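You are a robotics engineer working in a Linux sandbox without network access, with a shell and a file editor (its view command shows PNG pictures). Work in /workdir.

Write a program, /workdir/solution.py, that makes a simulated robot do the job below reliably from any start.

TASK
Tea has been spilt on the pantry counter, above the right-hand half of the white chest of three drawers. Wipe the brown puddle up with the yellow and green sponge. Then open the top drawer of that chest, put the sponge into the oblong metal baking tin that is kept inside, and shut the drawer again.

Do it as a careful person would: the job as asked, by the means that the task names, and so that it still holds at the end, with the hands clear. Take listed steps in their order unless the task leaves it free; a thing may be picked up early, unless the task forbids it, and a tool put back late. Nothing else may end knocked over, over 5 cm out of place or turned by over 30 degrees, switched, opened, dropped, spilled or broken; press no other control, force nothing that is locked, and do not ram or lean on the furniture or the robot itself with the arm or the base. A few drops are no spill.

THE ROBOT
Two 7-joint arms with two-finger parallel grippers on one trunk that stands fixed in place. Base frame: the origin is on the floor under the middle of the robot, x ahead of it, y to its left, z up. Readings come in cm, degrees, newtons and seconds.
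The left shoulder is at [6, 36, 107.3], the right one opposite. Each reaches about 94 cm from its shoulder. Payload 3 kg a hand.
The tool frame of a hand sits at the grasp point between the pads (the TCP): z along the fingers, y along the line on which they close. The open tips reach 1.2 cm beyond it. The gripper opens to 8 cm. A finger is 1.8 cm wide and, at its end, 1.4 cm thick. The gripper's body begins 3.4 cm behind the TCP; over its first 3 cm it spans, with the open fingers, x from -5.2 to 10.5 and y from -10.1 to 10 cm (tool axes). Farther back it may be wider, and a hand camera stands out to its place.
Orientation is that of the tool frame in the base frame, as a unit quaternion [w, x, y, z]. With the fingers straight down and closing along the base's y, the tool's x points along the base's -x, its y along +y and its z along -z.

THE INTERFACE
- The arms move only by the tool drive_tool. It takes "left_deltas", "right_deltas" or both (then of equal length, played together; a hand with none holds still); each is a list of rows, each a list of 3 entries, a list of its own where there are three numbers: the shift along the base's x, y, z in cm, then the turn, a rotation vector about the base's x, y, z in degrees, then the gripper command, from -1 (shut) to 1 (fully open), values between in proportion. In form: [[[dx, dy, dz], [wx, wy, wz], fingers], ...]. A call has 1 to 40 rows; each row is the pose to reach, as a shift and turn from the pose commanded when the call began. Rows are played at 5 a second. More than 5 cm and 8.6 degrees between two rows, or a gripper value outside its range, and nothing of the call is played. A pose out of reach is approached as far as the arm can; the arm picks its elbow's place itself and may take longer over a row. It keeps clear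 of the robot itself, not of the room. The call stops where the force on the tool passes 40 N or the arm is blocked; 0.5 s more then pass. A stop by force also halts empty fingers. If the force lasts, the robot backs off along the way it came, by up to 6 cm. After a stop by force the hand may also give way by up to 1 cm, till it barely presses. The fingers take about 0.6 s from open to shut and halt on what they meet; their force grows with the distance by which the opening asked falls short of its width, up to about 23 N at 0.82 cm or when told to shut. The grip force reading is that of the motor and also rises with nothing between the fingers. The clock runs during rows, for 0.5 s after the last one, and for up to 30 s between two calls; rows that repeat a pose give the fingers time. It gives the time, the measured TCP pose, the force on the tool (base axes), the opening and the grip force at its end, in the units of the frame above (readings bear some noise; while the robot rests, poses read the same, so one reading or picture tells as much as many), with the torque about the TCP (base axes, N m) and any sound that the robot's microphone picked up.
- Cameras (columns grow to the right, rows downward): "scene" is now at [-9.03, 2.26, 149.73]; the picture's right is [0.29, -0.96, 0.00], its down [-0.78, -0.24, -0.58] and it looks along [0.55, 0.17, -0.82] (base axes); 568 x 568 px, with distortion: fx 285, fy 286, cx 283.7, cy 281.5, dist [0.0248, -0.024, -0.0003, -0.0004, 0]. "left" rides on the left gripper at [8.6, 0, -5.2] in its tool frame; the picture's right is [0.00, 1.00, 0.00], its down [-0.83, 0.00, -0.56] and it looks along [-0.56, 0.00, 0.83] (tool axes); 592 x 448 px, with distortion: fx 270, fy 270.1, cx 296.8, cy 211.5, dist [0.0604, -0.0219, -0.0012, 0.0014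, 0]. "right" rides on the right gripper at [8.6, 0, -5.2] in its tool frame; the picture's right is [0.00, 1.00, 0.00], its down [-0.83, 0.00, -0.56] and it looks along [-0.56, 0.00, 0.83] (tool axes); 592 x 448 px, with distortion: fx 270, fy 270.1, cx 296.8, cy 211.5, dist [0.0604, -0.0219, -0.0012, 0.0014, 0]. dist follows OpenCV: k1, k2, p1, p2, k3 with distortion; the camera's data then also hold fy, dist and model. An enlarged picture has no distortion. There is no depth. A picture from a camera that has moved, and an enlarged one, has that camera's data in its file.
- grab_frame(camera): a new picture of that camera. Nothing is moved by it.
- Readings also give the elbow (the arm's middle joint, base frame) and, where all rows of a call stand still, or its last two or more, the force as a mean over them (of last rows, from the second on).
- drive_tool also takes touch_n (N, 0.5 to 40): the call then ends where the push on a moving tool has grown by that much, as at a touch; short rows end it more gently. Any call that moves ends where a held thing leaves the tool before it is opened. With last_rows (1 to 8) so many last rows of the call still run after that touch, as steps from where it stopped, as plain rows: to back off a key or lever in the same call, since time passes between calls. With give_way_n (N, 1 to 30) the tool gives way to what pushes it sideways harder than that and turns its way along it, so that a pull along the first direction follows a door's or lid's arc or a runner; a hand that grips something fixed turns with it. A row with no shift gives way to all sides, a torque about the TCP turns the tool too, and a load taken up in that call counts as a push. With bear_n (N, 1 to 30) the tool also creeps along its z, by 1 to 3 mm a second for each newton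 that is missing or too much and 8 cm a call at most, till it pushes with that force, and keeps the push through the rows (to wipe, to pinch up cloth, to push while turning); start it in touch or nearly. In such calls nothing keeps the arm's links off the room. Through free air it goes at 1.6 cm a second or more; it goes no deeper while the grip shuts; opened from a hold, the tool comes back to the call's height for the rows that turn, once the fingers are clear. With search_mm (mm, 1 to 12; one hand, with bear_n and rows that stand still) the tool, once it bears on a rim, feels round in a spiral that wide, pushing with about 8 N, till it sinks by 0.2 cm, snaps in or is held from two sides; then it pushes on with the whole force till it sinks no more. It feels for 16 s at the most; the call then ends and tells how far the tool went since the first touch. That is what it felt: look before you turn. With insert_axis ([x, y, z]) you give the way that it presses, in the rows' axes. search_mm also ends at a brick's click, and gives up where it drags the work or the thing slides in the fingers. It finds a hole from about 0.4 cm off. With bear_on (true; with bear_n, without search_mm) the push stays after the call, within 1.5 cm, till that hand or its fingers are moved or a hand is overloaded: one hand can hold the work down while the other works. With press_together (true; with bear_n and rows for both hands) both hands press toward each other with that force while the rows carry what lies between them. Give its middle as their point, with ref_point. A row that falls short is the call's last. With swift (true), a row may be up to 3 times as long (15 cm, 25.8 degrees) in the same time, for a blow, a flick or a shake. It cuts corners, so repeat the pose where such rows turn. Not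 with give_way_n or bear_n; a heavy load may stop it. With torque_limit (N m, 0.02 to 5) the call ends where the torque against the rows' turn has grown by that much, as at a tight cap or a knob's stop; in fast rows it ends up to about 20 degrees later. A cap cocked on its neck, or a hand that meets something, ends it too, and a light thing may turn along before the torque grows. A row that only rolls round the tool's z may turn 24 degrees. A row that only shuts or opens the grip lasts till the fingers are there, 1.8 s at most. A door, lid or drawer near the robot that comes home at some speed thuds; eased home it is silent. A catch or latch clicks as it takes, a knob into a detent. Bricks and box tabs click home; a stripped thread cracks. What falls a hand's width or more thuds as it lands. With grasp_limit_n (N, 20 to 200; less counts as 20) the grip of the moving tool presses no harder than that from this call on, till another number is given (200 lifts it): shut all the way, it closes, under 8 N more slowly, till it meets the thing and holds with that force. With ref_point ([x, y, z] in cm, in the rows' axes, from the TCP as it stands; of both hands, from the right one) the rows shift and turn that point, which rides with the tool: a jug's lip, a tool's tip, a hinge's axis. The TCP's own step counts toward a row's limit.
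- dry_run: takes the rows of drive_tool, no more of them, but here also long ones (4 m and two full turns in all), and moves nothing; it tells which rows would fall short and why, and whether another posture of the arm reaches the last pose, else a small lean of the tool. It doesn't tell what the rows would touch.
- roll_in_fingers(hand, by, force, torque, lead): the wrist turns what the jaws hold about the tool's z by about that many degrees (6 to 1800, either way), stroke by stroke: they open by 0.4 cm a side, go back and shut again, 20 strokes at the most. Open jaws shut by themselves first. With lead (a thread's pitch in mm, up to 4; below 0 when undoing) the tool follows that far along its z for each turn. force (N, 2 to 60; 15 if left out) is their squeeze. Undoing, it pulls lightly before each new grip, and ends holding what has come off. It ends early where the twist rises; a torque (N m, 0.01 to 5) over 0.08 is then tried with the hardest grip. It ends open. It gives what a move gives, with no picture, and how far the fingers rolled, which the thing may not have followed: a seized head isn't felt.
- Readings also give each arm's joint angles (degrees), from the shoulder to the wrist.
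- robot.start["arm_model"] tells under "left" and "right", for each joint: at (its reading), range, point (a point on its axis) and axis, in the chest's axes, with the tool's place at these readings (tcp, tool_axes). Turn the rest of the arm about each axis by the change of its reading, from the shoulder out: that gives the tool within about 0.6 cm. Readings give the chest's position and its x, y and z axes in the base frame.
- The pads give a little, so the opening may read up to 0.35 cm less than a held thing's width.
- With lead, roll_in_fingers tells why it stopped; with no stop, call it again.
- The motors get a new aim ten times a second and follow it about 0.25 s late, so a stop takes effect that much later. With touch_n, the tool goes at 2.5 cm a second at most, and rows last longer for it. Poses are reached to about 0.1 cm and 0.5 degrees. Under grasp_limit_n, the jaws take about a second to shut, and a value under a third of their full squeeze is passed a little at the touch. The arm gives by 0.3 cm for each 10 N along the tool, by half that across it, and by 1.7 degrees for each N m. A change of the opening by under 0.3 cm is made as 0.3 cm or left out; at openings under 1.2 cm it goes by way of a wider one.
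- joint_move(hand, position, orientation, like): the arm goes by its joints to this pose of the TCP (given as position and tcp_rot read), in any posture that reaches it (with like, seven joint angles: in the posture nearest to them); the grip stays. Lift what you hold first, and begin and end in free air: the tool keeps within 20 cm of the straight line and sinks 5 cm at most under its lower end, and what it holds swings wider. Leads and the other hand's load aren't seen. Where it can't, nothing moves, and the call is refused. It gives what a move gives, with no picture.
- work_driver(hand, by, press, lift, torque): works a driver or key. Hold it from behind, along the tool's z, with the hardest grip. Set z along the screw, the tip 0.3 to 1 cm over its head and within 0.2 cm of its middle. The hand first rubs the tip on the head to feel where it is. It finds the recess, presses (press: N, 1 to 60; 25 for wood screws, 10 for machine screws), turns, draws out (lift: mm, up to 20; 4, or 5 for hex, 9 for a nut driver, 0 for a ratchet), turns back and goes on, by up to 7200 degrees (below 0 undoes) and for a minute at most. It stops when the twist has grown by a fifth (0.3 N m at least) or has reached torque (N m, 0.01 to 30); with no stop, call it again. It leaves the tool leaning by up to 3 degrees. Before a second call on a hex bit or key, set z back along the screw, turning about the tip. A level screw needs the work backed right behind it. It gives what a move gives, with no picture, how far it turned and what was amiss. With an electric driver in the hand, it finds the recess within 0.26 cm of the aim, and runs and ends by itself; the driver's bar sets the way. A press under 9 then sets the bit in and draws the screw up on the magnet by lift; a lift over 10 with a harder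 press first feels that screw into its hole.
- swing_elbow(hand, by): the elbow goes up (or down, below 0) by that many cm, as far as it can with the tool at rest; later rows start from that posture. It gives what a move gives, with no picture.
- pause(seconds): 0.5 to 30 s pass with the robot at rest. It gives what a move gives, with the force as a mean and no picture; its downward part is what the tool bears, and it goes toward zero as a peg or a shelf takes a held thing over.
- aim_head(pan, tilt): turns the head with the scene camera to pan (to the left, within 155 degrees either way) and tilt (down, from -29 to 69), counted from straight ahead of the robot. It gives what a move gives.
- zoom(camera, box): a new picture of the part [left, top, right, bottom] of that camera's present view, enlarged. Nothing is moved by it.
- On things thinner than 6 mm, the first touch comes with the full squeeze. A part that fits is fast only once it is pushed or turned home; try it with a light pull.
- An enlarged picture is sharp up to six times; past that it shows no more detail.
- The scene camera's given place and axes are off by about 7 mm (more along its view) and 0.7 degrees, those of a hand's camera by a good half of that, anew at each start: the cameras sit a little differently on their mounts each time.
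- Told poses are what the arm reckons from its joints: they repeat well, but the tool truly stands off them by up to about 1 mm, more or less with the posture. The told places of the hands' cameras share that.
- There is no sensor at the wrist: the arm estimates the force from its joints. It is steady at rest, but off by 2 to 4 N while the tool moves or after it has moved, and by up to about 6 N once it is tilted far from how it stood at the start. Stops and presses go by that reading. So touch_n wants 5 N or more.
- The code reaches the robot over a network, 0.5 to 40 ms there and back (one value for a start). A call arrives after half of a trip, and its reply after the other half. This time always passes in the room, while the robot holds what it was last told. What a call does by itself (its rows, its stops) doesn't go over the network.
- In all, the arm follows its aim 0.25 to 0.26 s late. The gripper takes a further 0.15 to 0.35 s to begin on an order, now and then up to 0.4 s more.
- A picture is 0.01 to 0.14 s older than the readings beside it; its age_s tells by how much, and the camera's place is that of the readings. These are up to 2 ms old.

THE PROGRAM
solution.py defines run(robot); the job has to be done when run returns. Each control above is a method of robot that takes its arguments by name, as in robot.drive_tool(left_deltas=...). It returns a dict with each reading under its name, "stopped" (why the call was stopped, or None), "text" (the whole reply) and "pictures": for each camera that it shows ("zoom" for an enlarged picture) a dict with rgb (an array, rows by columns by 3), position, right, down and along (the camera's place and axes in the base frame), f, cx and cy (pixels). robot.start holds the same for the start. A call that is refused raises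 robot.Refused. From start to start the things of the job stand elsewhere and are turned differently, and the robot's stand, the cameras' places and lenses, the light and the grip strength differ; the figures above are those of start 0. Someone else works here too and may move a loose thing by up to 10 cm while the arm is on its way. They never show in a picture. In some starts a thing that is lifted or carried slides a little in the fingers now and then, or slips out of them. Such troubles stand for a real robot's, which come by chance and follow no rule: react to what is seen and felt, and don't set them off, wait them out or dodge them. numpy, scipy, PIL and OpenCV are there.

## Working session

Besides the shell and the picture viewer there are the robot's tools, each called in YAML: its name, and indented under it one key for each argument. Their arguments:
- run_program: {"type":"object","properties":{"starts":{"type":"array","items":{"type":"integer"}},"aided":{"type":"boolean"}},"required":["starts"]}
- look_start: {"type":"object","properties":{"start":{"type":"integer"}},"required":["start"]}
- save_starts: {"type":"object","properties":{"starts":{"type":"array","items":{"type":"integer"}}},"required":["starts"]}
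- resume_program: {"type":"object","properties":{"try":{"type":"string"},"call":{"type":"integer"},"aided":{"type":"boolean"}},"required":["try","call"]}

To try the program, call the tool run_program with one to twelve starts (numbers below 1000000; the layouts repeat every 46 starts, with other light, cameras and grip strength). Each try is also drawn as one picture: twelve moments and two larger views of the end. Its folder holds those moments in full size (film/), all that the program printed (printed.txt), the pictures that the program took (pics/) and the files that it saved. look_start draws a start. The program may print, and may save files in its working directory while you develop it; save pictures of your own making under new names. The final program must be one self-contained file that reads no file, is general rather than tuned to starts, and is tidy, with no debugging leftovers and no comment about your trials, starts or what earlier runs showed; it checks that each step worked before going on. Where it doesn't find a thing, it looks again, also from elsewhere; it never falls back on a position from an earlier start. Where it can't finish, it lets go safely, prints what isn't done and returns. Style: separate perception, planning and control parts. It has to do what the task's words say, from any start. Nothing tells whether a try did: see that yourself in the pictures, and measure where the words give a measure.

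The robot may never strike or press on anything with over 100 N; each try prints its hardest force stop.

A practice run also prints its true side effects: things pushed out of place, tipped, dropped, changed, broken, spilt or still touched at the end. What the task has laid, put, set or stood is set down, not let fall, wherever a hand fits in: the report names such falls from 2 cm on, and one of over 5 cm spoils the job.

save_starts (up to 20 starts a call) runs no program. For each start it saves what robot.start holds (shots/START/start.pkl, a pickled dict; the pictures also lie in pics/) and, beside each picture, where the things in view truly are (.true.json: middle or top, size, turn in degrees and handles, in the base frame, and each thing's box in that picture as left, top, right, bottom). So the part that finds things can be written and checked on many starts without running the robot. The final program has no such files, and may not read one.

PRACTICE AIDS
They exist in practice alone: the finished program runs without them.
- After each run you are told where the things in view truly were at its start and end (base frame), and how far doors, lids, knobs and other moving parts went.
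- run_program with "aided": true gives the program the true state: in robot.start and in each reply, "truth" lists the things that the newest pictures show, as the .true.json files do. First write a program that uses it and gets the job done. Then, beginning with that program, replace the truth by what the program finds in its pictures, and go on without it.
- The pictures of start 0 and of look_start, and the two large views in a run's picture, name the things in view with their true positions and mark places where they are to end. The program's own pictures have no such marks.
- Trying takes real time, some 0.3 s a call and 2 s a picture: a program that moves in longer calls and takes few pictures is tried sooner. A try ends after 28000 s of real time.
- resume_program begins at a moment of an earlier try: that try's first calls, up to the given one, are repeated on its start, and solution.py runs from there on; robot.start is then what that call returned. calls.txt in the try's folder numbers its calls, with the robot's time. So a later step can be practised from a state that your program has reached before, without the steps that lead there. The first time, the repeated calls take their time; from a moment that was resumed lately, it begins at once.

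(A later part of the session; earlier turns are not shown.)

run_program:
  starts: [2]
  aided: true

```text
start 2: the program ran to its end; ended at 22 s after 15 calls; force stops 0; side effects: spare sponge was laid on the spill, not wiped over it; picture: runs/004_start2/film.png
truly, at the start (base frame, cm): sponge middle [57.3, -24.8, 89.1]; top pantry drawer middle [65.6, -19.9, 67.0], slid to 0.0 (shut 0.0, open 29.6); loaf pan middle [74.6, -41.8, 64.4], turned 180.0 degrees; black tea box middle [65.4, 3.5, 90.3], turned -175.0 degrees; chai tea box middle [65.4, 13.0, 90.3], turned 179.0 degrees; kettle lid middle [78.0, -34.1, 109.0], turned to -0.0 degrees (shut 0.0, open 82.0); wooden tray middle [70.7, 1.5, 90.4], turned -180.0 degrees; rice cooker cook button middle [74.4, -57.2, 100.0], slid to -0.0 (shut 0.0, open 0.3); kettle middle [75.2, -34.0, 98.9], turned 180.0 degrees; toaster cancel button middle [52.1, -72.8, 91.3], slid to -0.0 (shut 0.0, open 0.2); toaster browning dial middle [46.4, -74.7, 91.3], turned to 100.0 degrees (shut 0.0, open 250.0); lemon tea box middle [76.2, 3.5, 90.3], turned -178.0 degrees; mint tea box middle [76.2, 13.0, 90.3], turned 176.0 degrees; rice cooker stop button middle [80.4, -56.5, 100.0], slid to -0.0 (shut 0.0, open 0.3); kettle switch middle [72.8, -24.3, 91.3], turned to 0.0 degrees (shut 0.0, open 14.0); rice cooker lid middle [79.0, -69.9, 112.5], turned to -0.0 degrees (shut 0.0, open 88.0)
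truly, at the end (base frame, cm): sponge middle [57.3, -24.8, 89.1]; top pantry drawer middle [65.6, -19.9, 67.0], slid to 0.0 (shut 0.0, open 29.6); loaf pan middle [74.6, -41.8, 64.4], turned 180.0 degrees; kettle switch middle [72.8, -24.3, 91.3], turned to 0.0 degrees (shut 0.0, open 14.0); kettle middle [75.2, -34.0, 98.9], turned 180.0 degrees; kettle base middle [78.3, -34.0, 88.6], turned 180.0 degrees; rice cooker cook button middle [74.4, -57.2, 100.0], slid to -0.0 (shut 0.0, open 0.3); black tea box middle [65.4, 3.5, 90.3], turned -175.0 degrees; wooden tray middle [70.7, 1.5, 90.4], turned -180.0 degrees; kettle cord middle [86.7, -27.6, 89.7]
truly, parts that move: top pantry drawer slides from 0 (shut) to 296 (open) mm: 0 at the start, 0 to 0 on the way, 0 at the end; kettle lid turns from 0 (shut) to 82 (open) degrees: -0 at the start, -0 to -0 on the way, -0 at the end; rice cooker cook button slides from 0 (shut) to 3 (open) mm: -0 at the start, -0 to -0 on the way, -0 at the end; toaster cancel button slides from 0 (shut) to 2 (open) mm: -0 at the start, -0 to -0 on the way, -0 at the end; toaster browning dial turns from 0 (shut) to 250 (open) degrees: 100 at the start, 100 to 100 on the way, 100 at the end; rice cooker stop button slides from 0 (shut) to 3 (open) mm: -0 at the start, -0 to -0 on the way, -0 at the end; kettle switch turns from 0 (shut) to 14 (open) degrees: 0 at the start, 0 to 0 on the way, 0 at the end; rice cooker lid turns from 0 (shut) to 88 (open) degrees: -0 at the start, -0 to -0 on the way, -0 at the end
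s at the shoulder); short by 7.5 cm and 15.0 degrees; no clear posture reaches the last pose from here)', 'truth': [{'name': 'sponge', 'centre': [57.3, -24.8, 89.1], 'corners': [[61.6, -28.0, 89.2], [61.9, -22.0, 87.8], [52.9, -21.6, 87.8], [52.7, -27.6, 87.8]], 'top_z': 90.7}, {'name': 'top pantry drawer', 'centre': [65.6, -19.9, 67.0], 'handles': [[49.6, 0.5, 70.2], [49.6, -40.2, 70.2]], 'moves': 'slides', 'axis': [-1.0, 0.0, 0.0], 'now': 0.0, 'shut_open': [0.0, 29.6]}, {'name': 'loaf pan', 'centre': [74.6, -41.8, 64.4], 'size': [11.0, 22.0, 6.0], 'yaw': 180.0, 'tilt': 0, 'foot_top_z': [61.4, 67.4]}, {'name': 'microwave door', 'centre': [20.5, -78.8, 98.7], 'handles': [[6.0, -75.4, 101.0]], 'moves': 'turns', 'axis': [0.0, 0.0, -1.0], 'pivot': [37.9, -79.7, 87.5], 'now': 0.0, 'shut_open': [0.0, 95.0]}, {'name': 'toaster browning dial', 'centre': [46.4, -74.7, 91.3], 'handles': [[46.4, -74.6, 91.3]], 'moves': 'turns', 'axis': [0.37, -0.93, 0.0], 'pivot': [46.6, -75.3, 91.3], 'now': 100.0, 'shut_open': [0.0, 250.0]}, {'name': 'toaster cancel button', 'centre': [52.1, -72.8, 91.3], 'handles': [[52.0, -72.6, 91.3]], 'moves': 'slides', 'axis': [0.37, -0.93, 0.0], 'now': -0.0, 'shut_open': [0.0, 0.2]}], 'pictures': {}}
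time_s: 21.5
left_position: [29.97, 29.99, 125.02]
left_tcp_rot: [0.0, 0.001, 1.0, 0.002]
left_ft_force: [0.9, -1.7, 0.6]
left_torque: [0.23, 0.14, -0.06]
left_gripper_width: 8.01
left_gripper_force: 0.1
left_joint angles: [7.9, -54.7, 3.4, 136.7, 2.6, 98.0, 10.1]
left_elbow: [-14.89, 38.39, 132.31]
right_position: [48.96, -28.99, 110.97]
right_tcp_rot: [-0.002, 0.001, 1.0, -0.001]
right_ft_force: [0.6, -2.1, -0.8]
right_torque: [0.22, 0.24, 0.08]
right_gripper_width: 8.01
right_gripper_force: 0.0
right_joint angles: [-13.8, -22.5, 20.8, 134.8, 8.4, 66.9, 2.3]
right_elbow: [1.88, -32.01, 139.39]
right joints allow a turn about the tool's z of: [160.0, -220.0]
chest position: [-0.03, -0.01, 107.32]
chest axes: [[1.0, 0.0, 0.0002], [0.0, 1.0, 0.0001], [-0.0002, -0.0001, 1.0]]
head pan, tilt: [-20.1, 50.0] [] ['stopped', 'text', 'time_s', 'left_position', 'left_tcp_rot', 'left_ft_force', 'left_torque', 'left_gripper_width', 'left_gripper_force', 'left_joint angles', 'left_elbow', 'right_position', 'right_tcp_rot', 'right_ft_force', 'right_torque', 'right_gripper_width', 'right_gripper_force', 'right_joint angles', 'right_elbow', "right joints allow a turn about the tool's z of", 'chest position', 'chest axes', 'head pan, tilt', 'truth', 'pictures']
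```

```bash
cd /workdir; ls -R runs/004_start2; cat runs/004_start2/calls.txt; cut -c1-900 runs/004_start2/printed.txt | grep -v -E "^(left_|right_(ft|tor|gri|tcp)|chest)" | head -120
```

```text
runs/004_start2:
calls.txt
film
film.png
pics
pics.pkl
printed.txt
solution.py

runs/004_start2/film:
00_0s.png
01_0s.png
02_6s.png
03_6s.png
04_6s.png
05_11s.png
06_11s.png
07_17s.png
08_17s.png
09_17s.png
10_22s.png
11_22s.png

runs/004_start2/pics:
000_left.json
000_left.png
000_right.json
000_right.png
000_scene.json
000_scene.png
014_zoom.json
014_zoom.png
015_zoom.json
015_zoom.png
016_zoom.json
016_zoom.png
1 1.8 s joint_move
2 3.1 s joint_move
3 4.2 s aim_head
4 5.7 s aim_head
5 7.3 s aim_head
6 9.4 s aim_head
7 11.1 s aim_head
8 13.4 s aim_head
9 17.0 s aim_head
10 19.5 s aim_head
11 19.5 s zoom
12 19.6 s zoom
13 19.6 s zoom
14 19.6 s dry_run
15 21.5 s drive_tool
/workdir/runs/004_start2 ['.link', 'solution.py', 'printed.txt', 'pics'] 3.13.15 (main, Aug  5 2026, 12:25:43) [GCC 15.3.0]
['Refused', 'start']
time_s: 1.8
right_position: [43.54, -42.89, 116.42]
right_joint angles: [-8.0, -32.2, -2.0, 136.2, -1.1, 76.1, -9.4]
right_elbow: [-3.79, -34.9, 138.4]
head pan, tilt: [-6.1, 51.7]
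time_s: 3.1
right_position: [34.99, -50.04, 124.98]
right_joint angles: [-22.8, -41.5, -2.0, 130.0, -1.3, 91.5, -24.2]
right_elbow: [-7.7, -30.5, 136.39]
head pan, tilt: [-6.1, 51.7]
time_s: 4.2
right_position: [35.0, -50.04, 124.99]
right_joint angles: [-22.8, -41.5, -2.0, 129.9, -1.3, 91.6, -24.3]
right_elbow: [-7.71, -30.6, 136.39]
head pan, tilt: [-15.0, 50.0] []
time_s: 5.7
right_position: [35.0, -50.04, 124.99]
right_joint angles: [-22.8, -41.5, -2.0, 129.9, -1.3, 91.6, -24.3]
right_elbow: [-7.71, -30.6, 136.39]
head pan, tilt: [-15.0, 10.1] []
time_s: 7.3
right_position: [35.0, -50.04, 124.99]
right_joint angles: [-22.8, -41.5, -2.0, 129.9, -1.3, 91.6, -24.3]
right_elbow: [-7.71, -30.6, 136.39]
head pan, tilt: [35.0, 20.0] []
time_s: 9.4
right_position: [35.0, -50.04, 124.99]
right_joint angles: [-22.8, -41.5, -2.0, 129.9, -1.3, 91.6, -24.3]
right_elbow: [-7.71, -30.6, 136.39]
head pan, tilt: [-60.0, 20.0] []
time_s: 11.1
right_position: [35.0, -50.04, 124.99]
right_joint angles: [-22.8, -41.5, -2.0, 129.9, -1.3, 91.6, -24.3]
right_elbow: [-7.71, -30.6, 136.39]
head pan, tilt: [-0.1, 68.8] []
time_s: 13.4
right_position: [35.0, -50.04, 124.99]
right_joint angles: [-22.8, -41.5, -2.0, 129.9, -1.3, 91.6, -24.3]
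right_elbow: [-7.71, -30.6, 136.39]
head pan, tilt: [-110.1, 40.1] []
time_s: 17.0
right_position: [35.0, -50.04, 124.99]
right_joint angles: [-22.8, -41.5, -2.0, 129.9, -1.3, 91.6, -24.3]
right_elbow: [-7.71, -30.6, 136.39]
head pan, tilt: [109.9, 40.0] []
1.98 times; it has an f, cx and cy of its own
{'position': array([ -8.68,  -2.82, 150.38]), 'right': array([-0.3435, -0.9392,  0.    ]), 'down': array([-0.7199,  0.2633, -0.6422]), 'along': array([ 0.6031, -0.2206, -0.7665]), 'f': 543.6, 'cx': 283.1, 'cy': 278.9, 'age_s': 0.041, 'rgb': (568, 568, 3)}
3.96 times; it has an f, cx and cy of its own
{'position': array([ -8.68,  -2.82, 150.38]), 'right': array([-0.3435, -0.9392,  0.    ]), 'down': array([-0.7199,  0.2633, -0.6422]), 'along': array([ 0.6031, -0.2206, -0.7665]), 'f': 1086.5, 'cx': -1.3, 'cy': 556.7, 'age_s': 0.037, 'rgb': (568, 568, 3)}
4.07 times; it has an f, cx and cy of its own
{'position': array([ -8.68,  -2.83, 150.38]), 'right': array([-0.3435, -0.9392,  0.    ]), 'down': array([-0.7199,  0.2633, -0.6422]), 'along': array([ 0.6031, -0.2206, -0.7665]), 'f': 1117.4, 'cx': 501.4, 'cy': 168.6, 'age_s': 0.044, 'rgb': (568, 568, 3)}
{'stopped': None, 'text': 'right hand would fall short: row 2, 3 (row 2: joint 4, 5 at its end (1 is at the shoulder); short by 7.5 cm and 15.0 degrees; no clear posture reaches the last pose from here)', 'right hand would fall short': 'row 2, 3 (row 2: joint 4, 5 at its end (1 is at the shoulder); short by 7.5 cm and 15.0 degrees; no clear posture reaches the last pose from here)', 'truth': [{'name': 'sponge', 'centre': [57.3, -24.8, 89.1], 'corners': [[61.6, -28.0, 89.2], [61.9, -22.0, 87.8], [52.9, -21.6, 87.8], [52.7, -27.6, 87.8]], 'top_z': 90.7}, {'name': 'top pantry drawer', 'centre': [65.6, -19.9, 67.0], 'handles': [[49.6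, 0.5, 70.2], [49.6, -40.2, 70.2]], 'moves': 'slides', 'axis': [-1.0, 0.0, 0.0], 'now': 0.0, 'shut_open': [0.0, 29.6]}, {'name': 'loaf pan', 'centre': [74.6, -41.8, 64.4], 'size': [11.0, 22.0, 6.0], 'yaw': 180.0, 'tilt': 0, 'foot_top_z': [61.4, 67.4]}, {'name': '
time_s: 21.5
right_position: [48.96, -28.99, 110.97]
right_joint angles: [-13.8, -22.5, 20.8, 134.8, 8.4, 66.9, 2.3]
right_elbow: [1.88, -32.01, 139.39]
right joints allow a turn about the tool's z of: [160.0, -220.0]
head pan, tilt: [-20.1, 50.0] [] ['stopped', 'text', 'time_s', 'left_position', 'left_tcp_rot', 'left_ft_force', 'left_torque', 'left_gripper_width', 'left_gripper_force', 'left_joint angles', 'left_elbow', 'right_position', 'right_tcp_rot', 'right_ft_force', 'right_torque', 'right_gripper_width', 'right_gripper_force', 'right_joint angles', 'right_elbow', "right joints allow a turn about the tool's z of", 'chest position', 'chest axes', 'head pan, tilt', 'truth', 'pictures']
```

View /workdir/runs/004_start2/film.png

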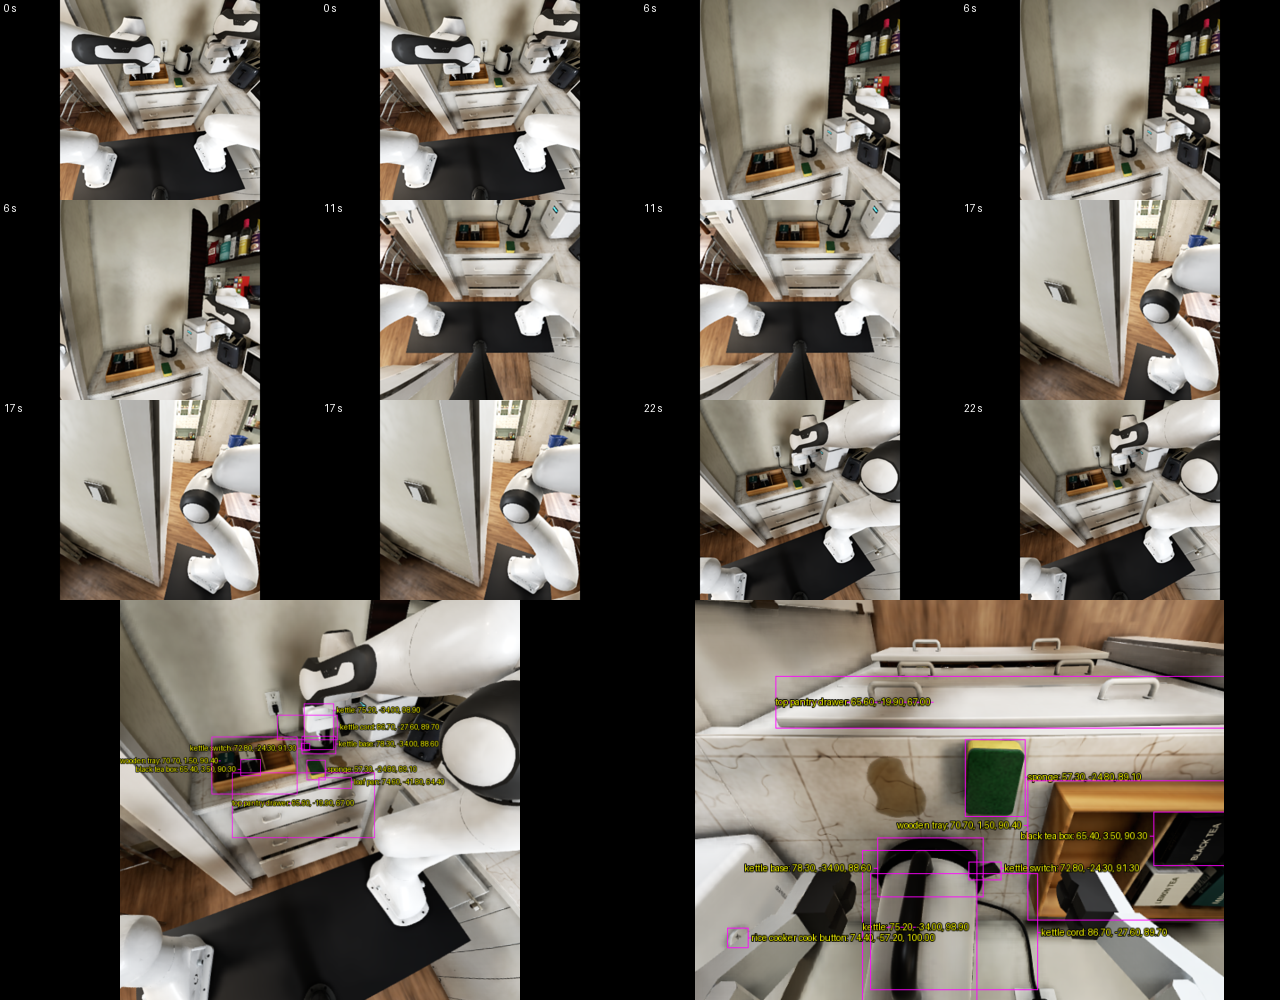

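```bash
cd /workdir; cat > devlib.py <<'E'
import numpy as np, pickle, cv2
from scipy.spatial.transform import Rotation as Rot
def R_of(q): return Rot.from_quat([q[1],q[2],q[3],q[0]]).as_matrix()
def q_of(R):
    q=Rot.from_matrix(R).as_quat(); return [float(q[3]),float(q[0]),float(q[1]),float(q[2])]
DOWN=np.diag([-1.,1,-1])
def rz(a): return Rot.from_euler('z',a,degrees=True).as_matrix()
def ry(a): return Rot.from_euler('y',a,degrees=True).as_matrix()
def rx(a): return Rot.from_euler('x',a,degrees=True).as_matrix()
class Dev:
    def __init__(s,robot):
        s.robot=robot; s.r=robot.start; s.g={'left':1,'right':1}; s.pics=[]
    def pose(s,h): return np.array(s.r[h+'_position']),R_of(s.r[h+'_tcp_rot'])
    def rows(s,h,p,R=None,g=None,step=3.,dang=7.):
        p0,R0=s.pose(h); R=R0 if R is None else R
        if g is not None: s.g[h]=g
        d=np.array(p,float)-p0; w=Rot.from_matrix(R@R0.T).as_rotvec(degrees=True)
        n=int(max(1,np.ceil(np.linalg.norm(d)/step),np.ceil(np.linalg.norm(w)/dang)))
        return [[list(map(float,d*i/n)),list(map(float,w*i/n)),s.g[h]] for i in range(1,n+1)]
    def go(s,h,p,R=None,g=None,step=3.,dang=7.,hold=0,**k):
        rows=s.rows(h,p,R,g,step,dang); rows+=[rows[-1]]*hold
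        s.r=s.robot.drive_tool(**{h+'_deltas':rows},**k)
        s.show(h,p); return s.r
    def show(s,h,p=None):
        r=s.r
        print('%.1f'%r['time_s'],h,None if p is None else np.round(p,1),'->',r[h+'_position'],'F',r[h+'_ft_force'],'w',r[h+'_gripper_width'],r[h+'_gripper_force'],'q',r[h+'_joint angles'],'elbow',r[h+'_elbow'],r['stopped'],{k:v for k,v in r.items() if k not in s.robot.start and 'allow' not in k and k!='truth'})
    def grab(s,cam):
        r=s.robot.grab_frame(camera=cam); s.pics.append(r['pictures'][cam]); return s.pics[-1]
    def zoom(s,cam,box):
        r=s.robot.zoom(camera=cam,box=box); s.pics.append(r['pictures']['zoom']); return s.pics[-1]
    def save(s): pickle.dump(s.pics,open('pics.pkl','wb'))
def K(p): return np.array([[p['f'],0,p['cx']],[0,p.get('fy',p['f']),p['cy']],[0,0,1.]])
def ray(p,uv):
    uv=np.array(uv,float).reshape(-1,1,2)
    n=cv2.undistortPoints(uv,K(p),np.array(p.get('dist',np.zeros(5)),float)).reshape(-1,2)
    d=n[:,:1]*np.array(p['right'])+n[:,1:]*np.array(p['down'])+np.array(p['along'])
    return d
def on_plane(p,uv,z,axis=2):
    d=ray(p,uv); o=np.array(p['position']); return o+d*((z-o[axis])/d[:,axis:axis+1])
def proj(p,P):
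    P=np.array(P,float).reshape(-1,3)-p['position']; C=np.stack([P@p['right'],P@p['down'],P@p['along']],1)
    return cv2.projectPoints(C,np.zeros(3),np.zeros(3),K(p),np.array(p.get('dist',np.zeros(5)),float))[0].reshape(-1,2)
def tri(obs):
    A=np.zeros((3,3)); b=np.zeros(3)
    for p,uv in obs:
        d=ray(p,uv)[0]; d/=np.linalg.norm(d); M=np.eye(3)-np.outer(d,d); A+=M; b+=M@p['position']
    return np.linalg.solve(A,b)
E
cat > solution.py <<'E'
import sys; sys.path.insert(0,'/workdir')
from devlib import *
def run(robot):
    D=Dev(robot)
    D.go('left',[38,25,120])
    for pan,tilt in [(-15,50),(-15,10),(35,30),(-60,30),(0,69),(-120,40),(120,40),(70,40)]:
        robot.aim_head(pan=pan,tilt=tilt); D.grab('scene')
    robot.aim_head(pan=-15,tilt=50)
    D.go('right',[49,-30,111],DOWN); D.grab('right')
    D.go('right',[56,-30,104],DOWN); D.grab('right')
    D.go('right',[42,-30,104],DOWN); D.grab('right')
    D.go('right',[40,-30,92],DOWN); D.grab('right')
    D.go('right',[40,-36,80],DOWN); D.grab('right'); D.grab('scene')
    D.zoom('right',[200,120,400,270])
    D.go('right',[44,-36,76],ry(-20)@DOWN); D.grab('right'); D.grab('scene')
    D.go('right',[40,-30,100],ry(-30)@DOWN); D.grab('right')
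    D.go('right',[40,-15,100],ry(-30)@DOWN); D.grab('right')
    D.save()
E
```

```text
(no output)
```

run_program:
  starts: [2]

```text
start 2: the program ran to its end; ended at 35 s after 37 calls; force stops 0; side effects: spare sponge was laid on the spill, not wiped over it; picture: runs/005_start2/film.png
truly, at the start (base frame, cm): sponge middle [57.3, -24.8, 89.1]; top pantry drawer middle [65.6, -19.9, 67.0], slid to 0.0 (shut 0.0, open 29.6); loaf pan middle [74.6, -41.8, 64.4], turned 180.0 degrees; black tea box middle [65.4, 3.5, 90.3], turned -175.0 degrees; chai tea box middle [65.4, 13.0, 90.3], turned 179.0 degrees; kettle lid middle [78.0, -34.1, 109.0], turned to -0.0 degrees (shut 0.0, open 82.0); wooden tray middle [70.7, 1.5, 90.4], turned -180.0 degrees; rice cooker cook button middle [74.4, -57.2, 100.0], slid to -0.0 (shut 0.0, open 0.3); kettle middle [75.2, -34.0, 98.9], turned 180.0 degrees; toaster cancel button middle [52.1, -72.8, 91.3], slid to -0.0 (shut 0.0, open 0.2); toaster browning dial middle [46.4, -74.7, 91.3], turned to 100.0 degrees (shut 0.0, open 250.0); lemon tea box middle [76.2, 3.5, 90.3], turned -178.0 degrees; mint tea box middle [76.2, 13.0, 90.3], turned 176.0 degrees; rice cooker stop button middle [80.4, -56.5, 100.0], slid to -0.0 (shut 0.0, open 0.3); kettle switch middle [72.8, -24.3, 91.3], turned to 0.0 degrees (shut 0.0, open 14.0); rice cooker lid middle [79.0, -69.9, 112.5], turned to -0.0 degrees (shut 0.0, open 88.0)
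truly, at the end (base frame, cm): sponge middle [57.3, -24.8, 89.1]; top pantry drawer middle [65.6, -19.9, 67.0], slid to 0.0 (shut 0.0, open 29.6); loaf pan middle [74.6, -41.8, 64.4], turned 180.0 degrees; black tea box middle [65.4, 3.5, 90.3], turned -175.0 degrees; kettle switch middle [72.8, -24.3, 91.3], turned to 0.0 degrees (shut 0.0, open 14.0); wooden tray middle [70.7, 1.5, 90.4], turned -180.0 degrees; kettle middle [75.2, -34.0, 98.9], turned 180.0 degrees; chai tea box middle [65.4, 13.0, 90.3], turned 179.0 degrees; peppermint box middle [61.2, -20.3, 64.9], turned -90.0 degrees; rooibos box middle [61.1, -11.2, 64.9], turned -89.0 degrees; kettle lid middle [78.0, -34.1, 109.0], turned to -0.0 degrees (shut 0.0, open 82.0); lemon tea box middle [76.2, 3.5, 90.3], turned -178.0 degrees; kettle base middle [78.3, -34.0, 88.6], turned 180.0 degrees; green tea box middle [60.6, -1.4, 64.9], turned -91.0 degrees
truly, parts that move: top pantry drawer slides from 0 (shut) to 296 (open) mm: 0 at the start, 0 to 0 on the way, 0 at the end; kettle lid turns from 0 (shut) to 82 (open) degrees: -0 at the start, -0 to -0 on the way, -0 at the end; rice cooker cook button slides from 0 (shut) to 3 (open) mm: -0 at the start, -0 to -0 on the way, -0 at the end; toaster cancel button slides from 0 (shut) to 2 (open) mm: -0 at the start, -0 to -0 on the way, -0 at the end; toaster browning dial turns from 0 (shut) to 250 (open) degrees: 100 at the start, 100 to 100 on the way, 100 at the end; rice cooker stop button slides from 0 (shut) to 3 (open) mm: -0 at the start, -0 to -0 on the way, -0 at the end; kettle switch turns from 0 (shut) to 14 (open) degrees: 0 at the start, 0 to 0 on the way, 0 at the end; rice cooker lid turns from 0 (shut) to 88 (open) degrees: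 -0 at the start, -0 to -0 on the way, -0 at the end
2.1 left [ 38  25 120] -> [37.96, 25.08, 119.95] F [0.9, -1.2, -0.1] w 8.01 0.2 q [4.9, -41.1, 10.0, 136.6, 6.7, 84.0, 11.7] elbow [-8.7, 35.81, 136.51] None {}
21.9 right [ 49 -30 111] -> [49.0, -30.03, 110.98] F [0.3, -1.6, -0.1] w 8.01 0.0 q [-2.0, -21.6, 9.0, 135.2, 3.5, 66.3, 5.0] elbow [1.97, -34.61, 139.68] None {}
23.2 right [ 56 -30 104] -> [56.03, -29.96, 104.01] F [-0.1, -0.7, 0.3] w 8.01 0.1 q [-2.8, -5.4, 9.5, 129.6, 1.1, 55.9, 6.1] elbow [11.2, -34.9, 139.51] None {}
24.7 right [ 42 -30 104] -> [41.96, -30.01, 103.93] F [1.2, -1.1, 0.0] w 8.01 0.0 q [0.2, -31.2, 9.1, 153.9, 5.6, 56.9, 4.9] elbow [-3.4, -34.69, 138.5] None {}
26.3 right [ 40 -30  92] -> [39.94, -29.93, 92.1] F [0.5, -1.1, 0.9] w 8.01 0.2 q [0.7, -19.8, 10.8, 165.2, 6.5, 34.4, 5.6] elbow [2.91, -34.5, 139.8] None {}
27.8 right [ 40 -36  80] -> [40.11, -36.0, 79.95] F [-0.3, -0.9, 1.3] w 8.01 0.1 q [-6.3, 7.1, 5.0, 165.3, -4.2, 7.5, 2.9] elbow [18.09, -36.59, 137.58] None {}
29.0 right [ 44 -36  76] -> [43.95, -36.06, 76.07] F [2.4, -1.7, 0.9] w 8.01 0.0 q [6.9, 26.9, -7.9, 163.7, -6.2, -30.2, 6.5] elbow [27.51, -34.5, 131.79] None {}
33.2 right [ 40 -30 100] -> [40.01, -30.09, 99.96] F [1.7, -2.8, -0.5] w 8.01 0.0 q [-117.7, 25.8, 150.5, 156.8, 120.7, -32.9, -100.2] elbow [6.19, -44.41, 138.9] None {}
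35.0 right [ 40 -15 100] -> [40.1, -17.44, 99.81] F [0.5, -2.2, -0.9] w 8.01 0.0 q [-114.4, 8.8, 163.8, 144.6, 129.9, -32.8, -90.4] elbow [9.3, -34.21, 139.7] None {'right hand out of reach, approached as far as the arm can': 'row 6 (row 6: joint 3, 6 at its end (1 is at the shoulder); short by 2.6 cm and 1.0 degrees)'}
```

```bash
cd /workdir; cat > mp.py <<'E'
import sys,pickle,numpy as np,cv2
pics=pickle.load(open(sys.argv[1]+'/pics.pkl','rb')); idx=[int(x) for x in sys.argv[3:]] or range(len(pics))
ims=[]
for i in idx:
    im=pics[i]['rgb'][:,:,::-1].copy(); cv2.putText(im,str(i),(5,25),0,0.9,(0,0,255),2); ims.append(im)
H=max(i.shape[0] for i in ims); W=max(i.shape[1] for i in ims)
ims=[cv2.copyMakeBorder(i,0,H-i.shape[0],0,W-i.shape[1],0) for i in ims]
while len(ims)%3: ims.append(ims[0]*0)
cv2.imwrite(sys.argv[2],np.vstack([np.hstack(ims[i:i+3]) for i in range(0,len(ims),3)]))
E
python3 mp.py runs/005_start2 v/a.png 0 1 2 3 4 5 6 7 13; python3 mp.py runs/005_start2 v/b.png 8 9 10 11 12 14 15 17 18
```

```text
(no output)
```

View /workdir/v/a.png

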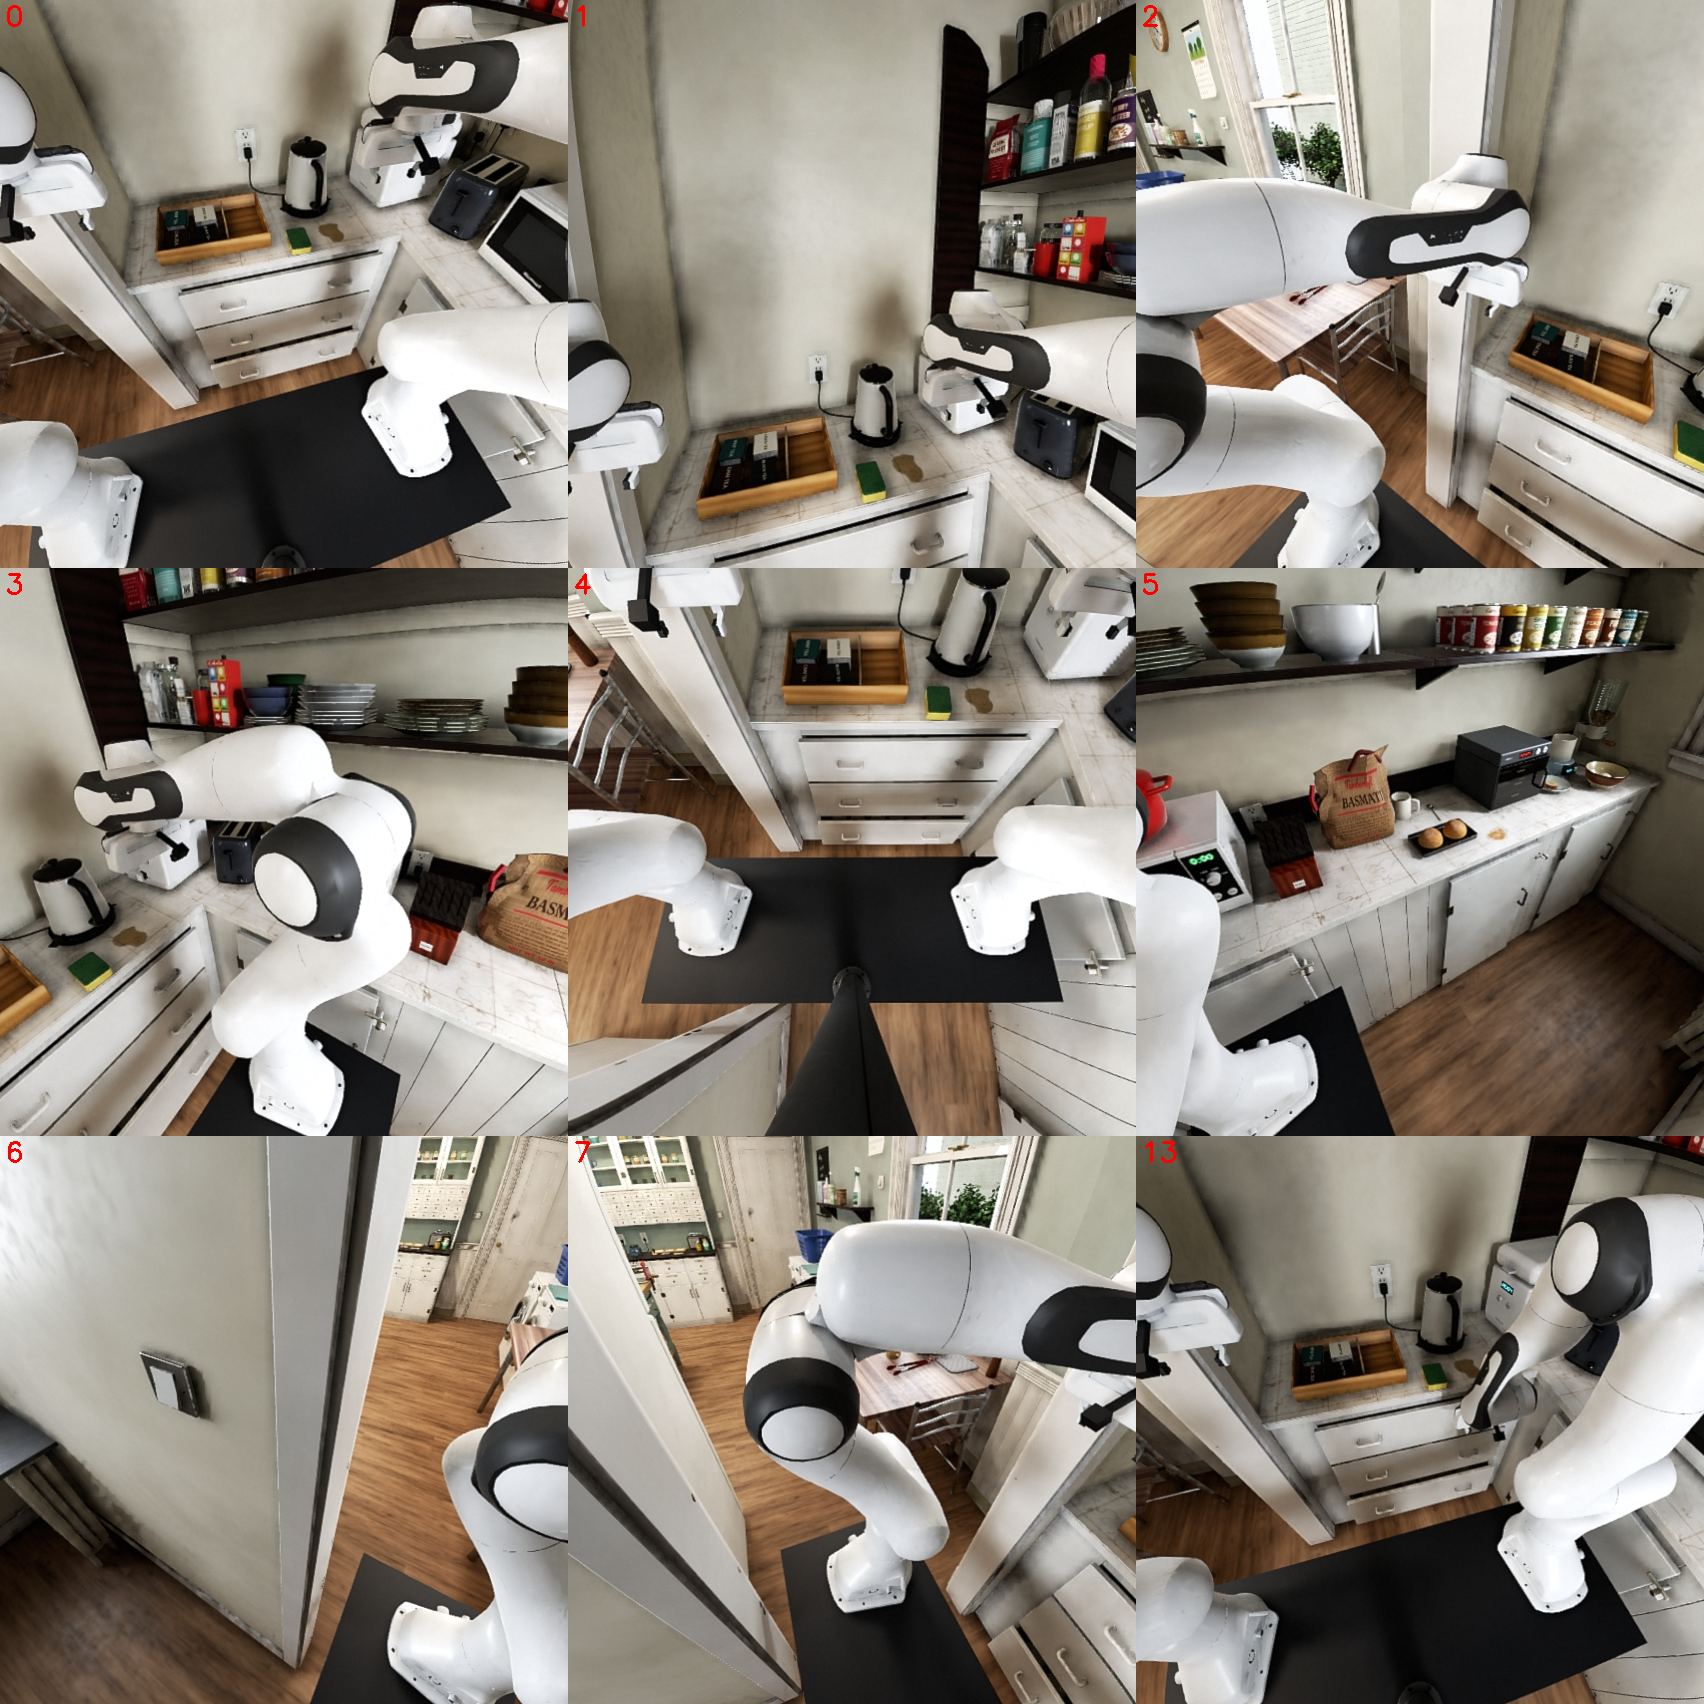

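View /workdir/v/b.png

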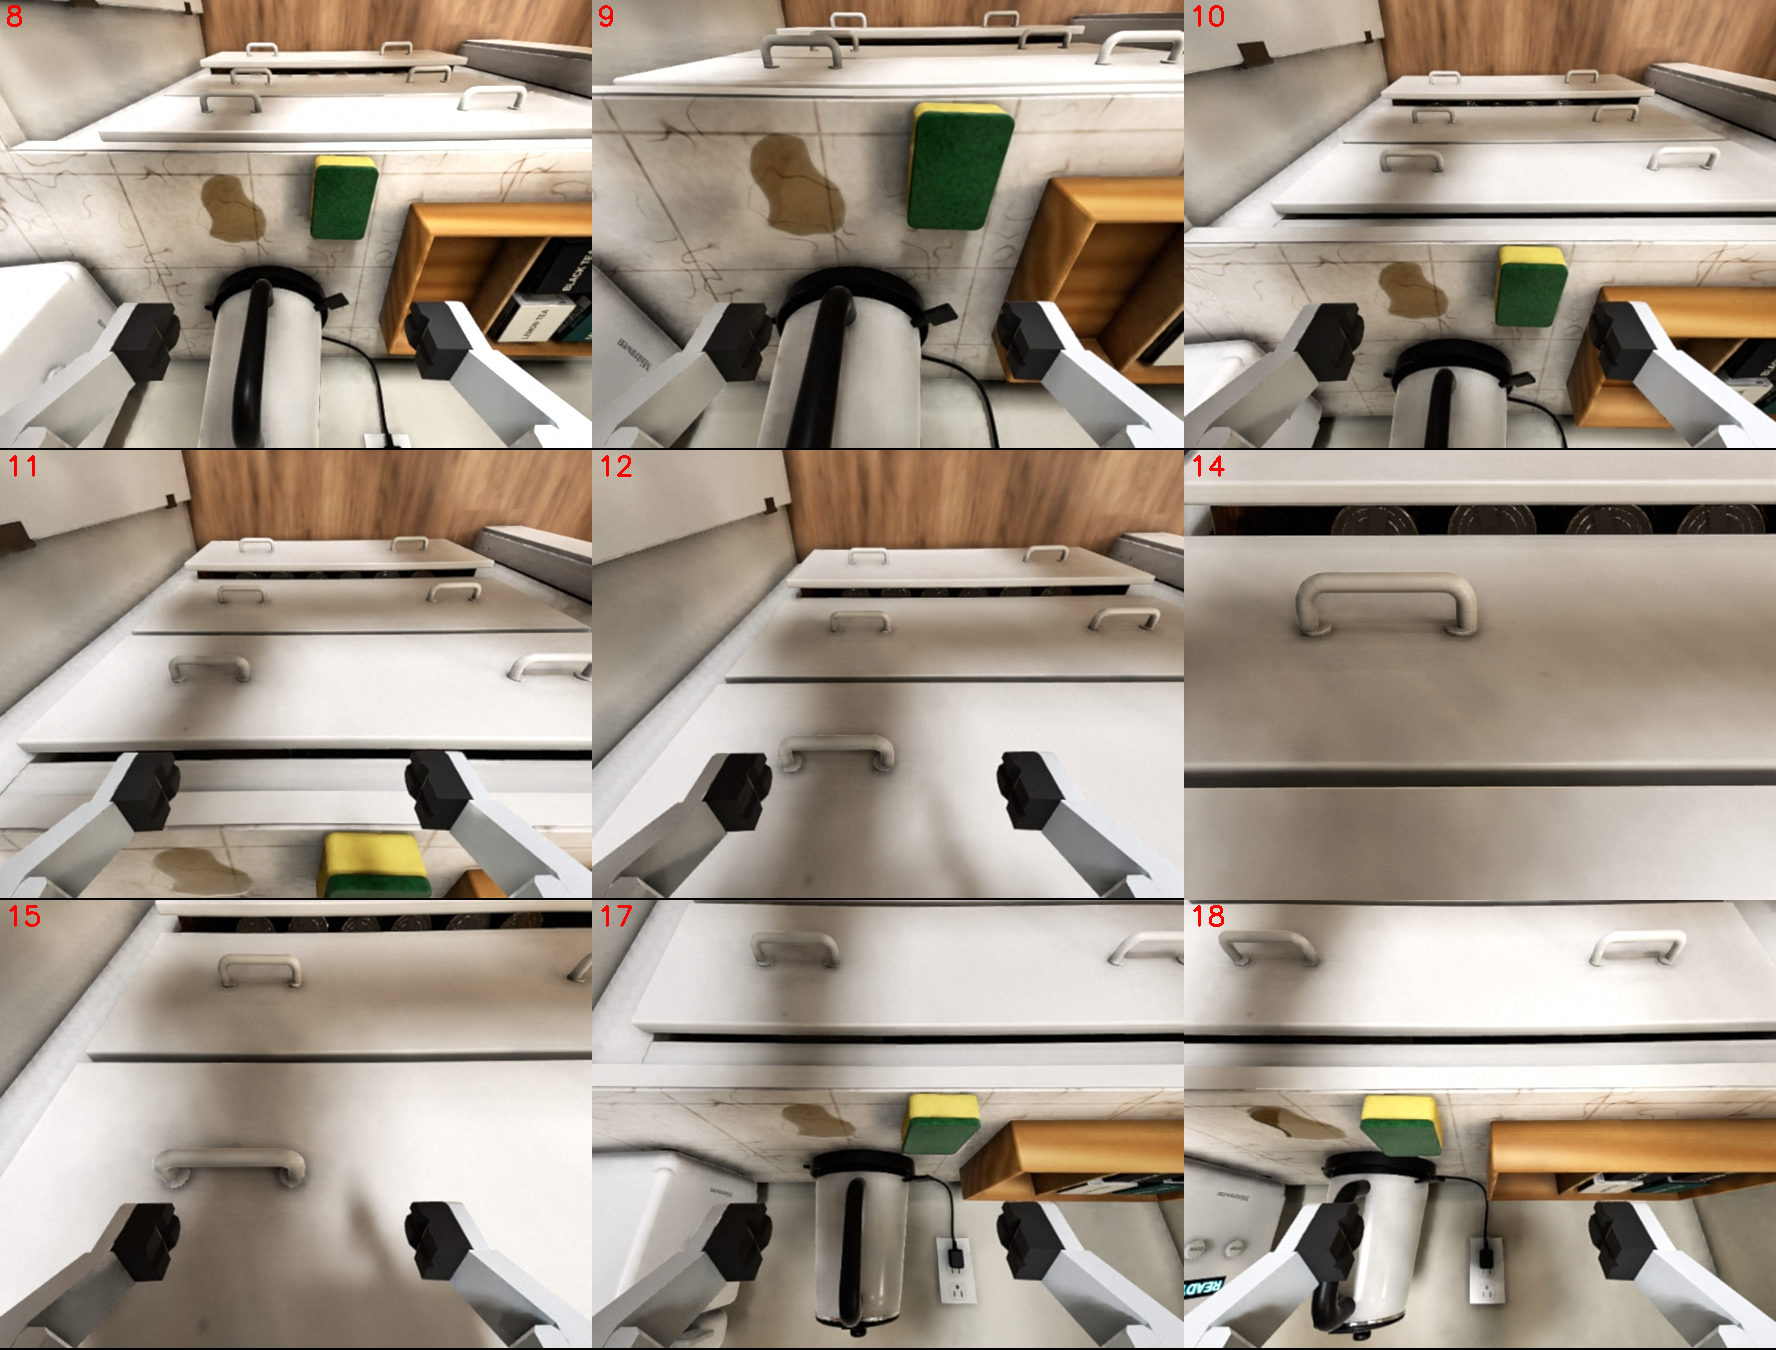

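```bash
cd /workdir; cat > rect.py <<'E'
from devlib import *
def ortho(p,origin,eu,ev,nu,nv,res):
    u,v=np.meshgrid(np.arange(nu)*res,np.arange(nv)*res)
    P=np.array(origin)+u[...,None]*np.array(eu)+v[...,None]*np.array(ev)
    uv=proj(p,P.reshape(-1,3)).reshape(nv,nu,2).astype(np.float32)
    return cv2.remap(p['rgb'],uv[...,0],uv[...,1],cv2.INTER_CUBIC)
E
python3 - <<'E'
import sys; sys.path.insert(0,'/workdir')
from rect import *
pics=pickle.load(open('/workdir/runs/005_start2/pics.pkl','rb'))
for i in [8,9,10,11,12,15,17]: print(i,pics[i]['position'],pics[i]['along'])
ims=[]
for i,(x0,y0) in [(8,(180,70)),(9,(140,15)),(10,(170,130)),(11,(150,180)),(12,(170,260)),(15,(150,220))]:
    im=pics[i]['rgb'][y0:y0+110,x0:x0+170,::-1]; im=cv2.resize(im,None,fx=5,fy=5,interpolation=cv2.INTER_CUBIC); ims.append(im)
cv2.imwrite('/workdir/v/a.png',np.vstack([np.hstack(ims[i:i+2]) for i in (0,2,4)]))
# vertical profile of edges
for i in [8,9,10,11,12,17]:
    g=pics[i]['rgb'].astype(float).mean(2)[:,290:300].mean(1)
    d=np.gradient(g); idx=[k for k in range(2,446) if abs(d[k])>6 and abs(d[k])>=abs(d[k-1]) and abs(d[k])>abs(d[k+1])]
    print(i,[(k,int(d[k])) for k in idx])
E
```

```text
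8 [ 40.42 -29.93 116.16] [ 0.5616 -0.0026 -0.8274]
9 [ 47.44 -29.89 109.18] [ 0.5608 -0.0014 -0.8279]
10 [ 33.34 -29.93 109.05] [ 5.659e-01 -8.000e-04 -8.245e-01]
11 [ 31.34 -29.86  97.24] [ 0.5637 -0.0017 -0.826 ]
12 [ 31.5  -35.98  85.1 ] [ 5.631e-01 -4.000e-04 -8.265e-01]
15 [ 34.12 -35.98  78.04] [ 0.8082 -0.0063 -0.5889]
17 [ 30.01 -30.09 100.09] [ 0.9017  0.0047 -0.4323]
8 [(51, 56), (61, -15), (67, -70), (74, 97), (97, 31), (133, -26), (138, -10), (140, -14), (142, 58), (150, -56), (152, 53), (154, -35), (173, -13), (175, 10), (265, -12), (269, -21), (292, 48)]
9 [(27, 61), (30, -15), (38, -58), (45, 78), (58, 12), (84, -25), (88, 27), (95, -40), (98, 37), (101, -27), (132, -9), (136, 7), (197, 7), (267, -12), (271, -16), (303, 42)]
10 [(75, 59), (93, -14), (99, -63), (106, 75), (142, -21), (144, 36), (204, -26), (208, -6), (212, -49), (218, 95), (226, 10), (240, -18), (242, 19), (244, -38), (260, -10), (262, 8), (337, -15), (342, -18), (370, 53)]
11 [(90, 58), (115, -13), (121, -69), (129, 77), (181, -45), (185, 54), (285, 7), (289, -19), (298, -48), (308, 73), (338, -6), (340, 22), (372, -37), (375, 33), (379, -25), (395, -9), (397, 6)]
12 [(99, 48), (102, -10), (114, 10), (129, 10), (131, -11), (137, -56), (147, 58), (167, -9), (180, 9), (226, -32), (232, 40), (290, 7), (300, -9), (302, -8), (318, 8), (326, 6)]
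17 [(6, 55), (123, 6), (126, -23), (131, -6), (135, -44), (144, 58), (166, 11), (187, -14), (189, 23), (192, -29), (203, -8), (205, 6), (247, -15), (251, -29), (272, 50), (419, -32), (423, 33)]
```

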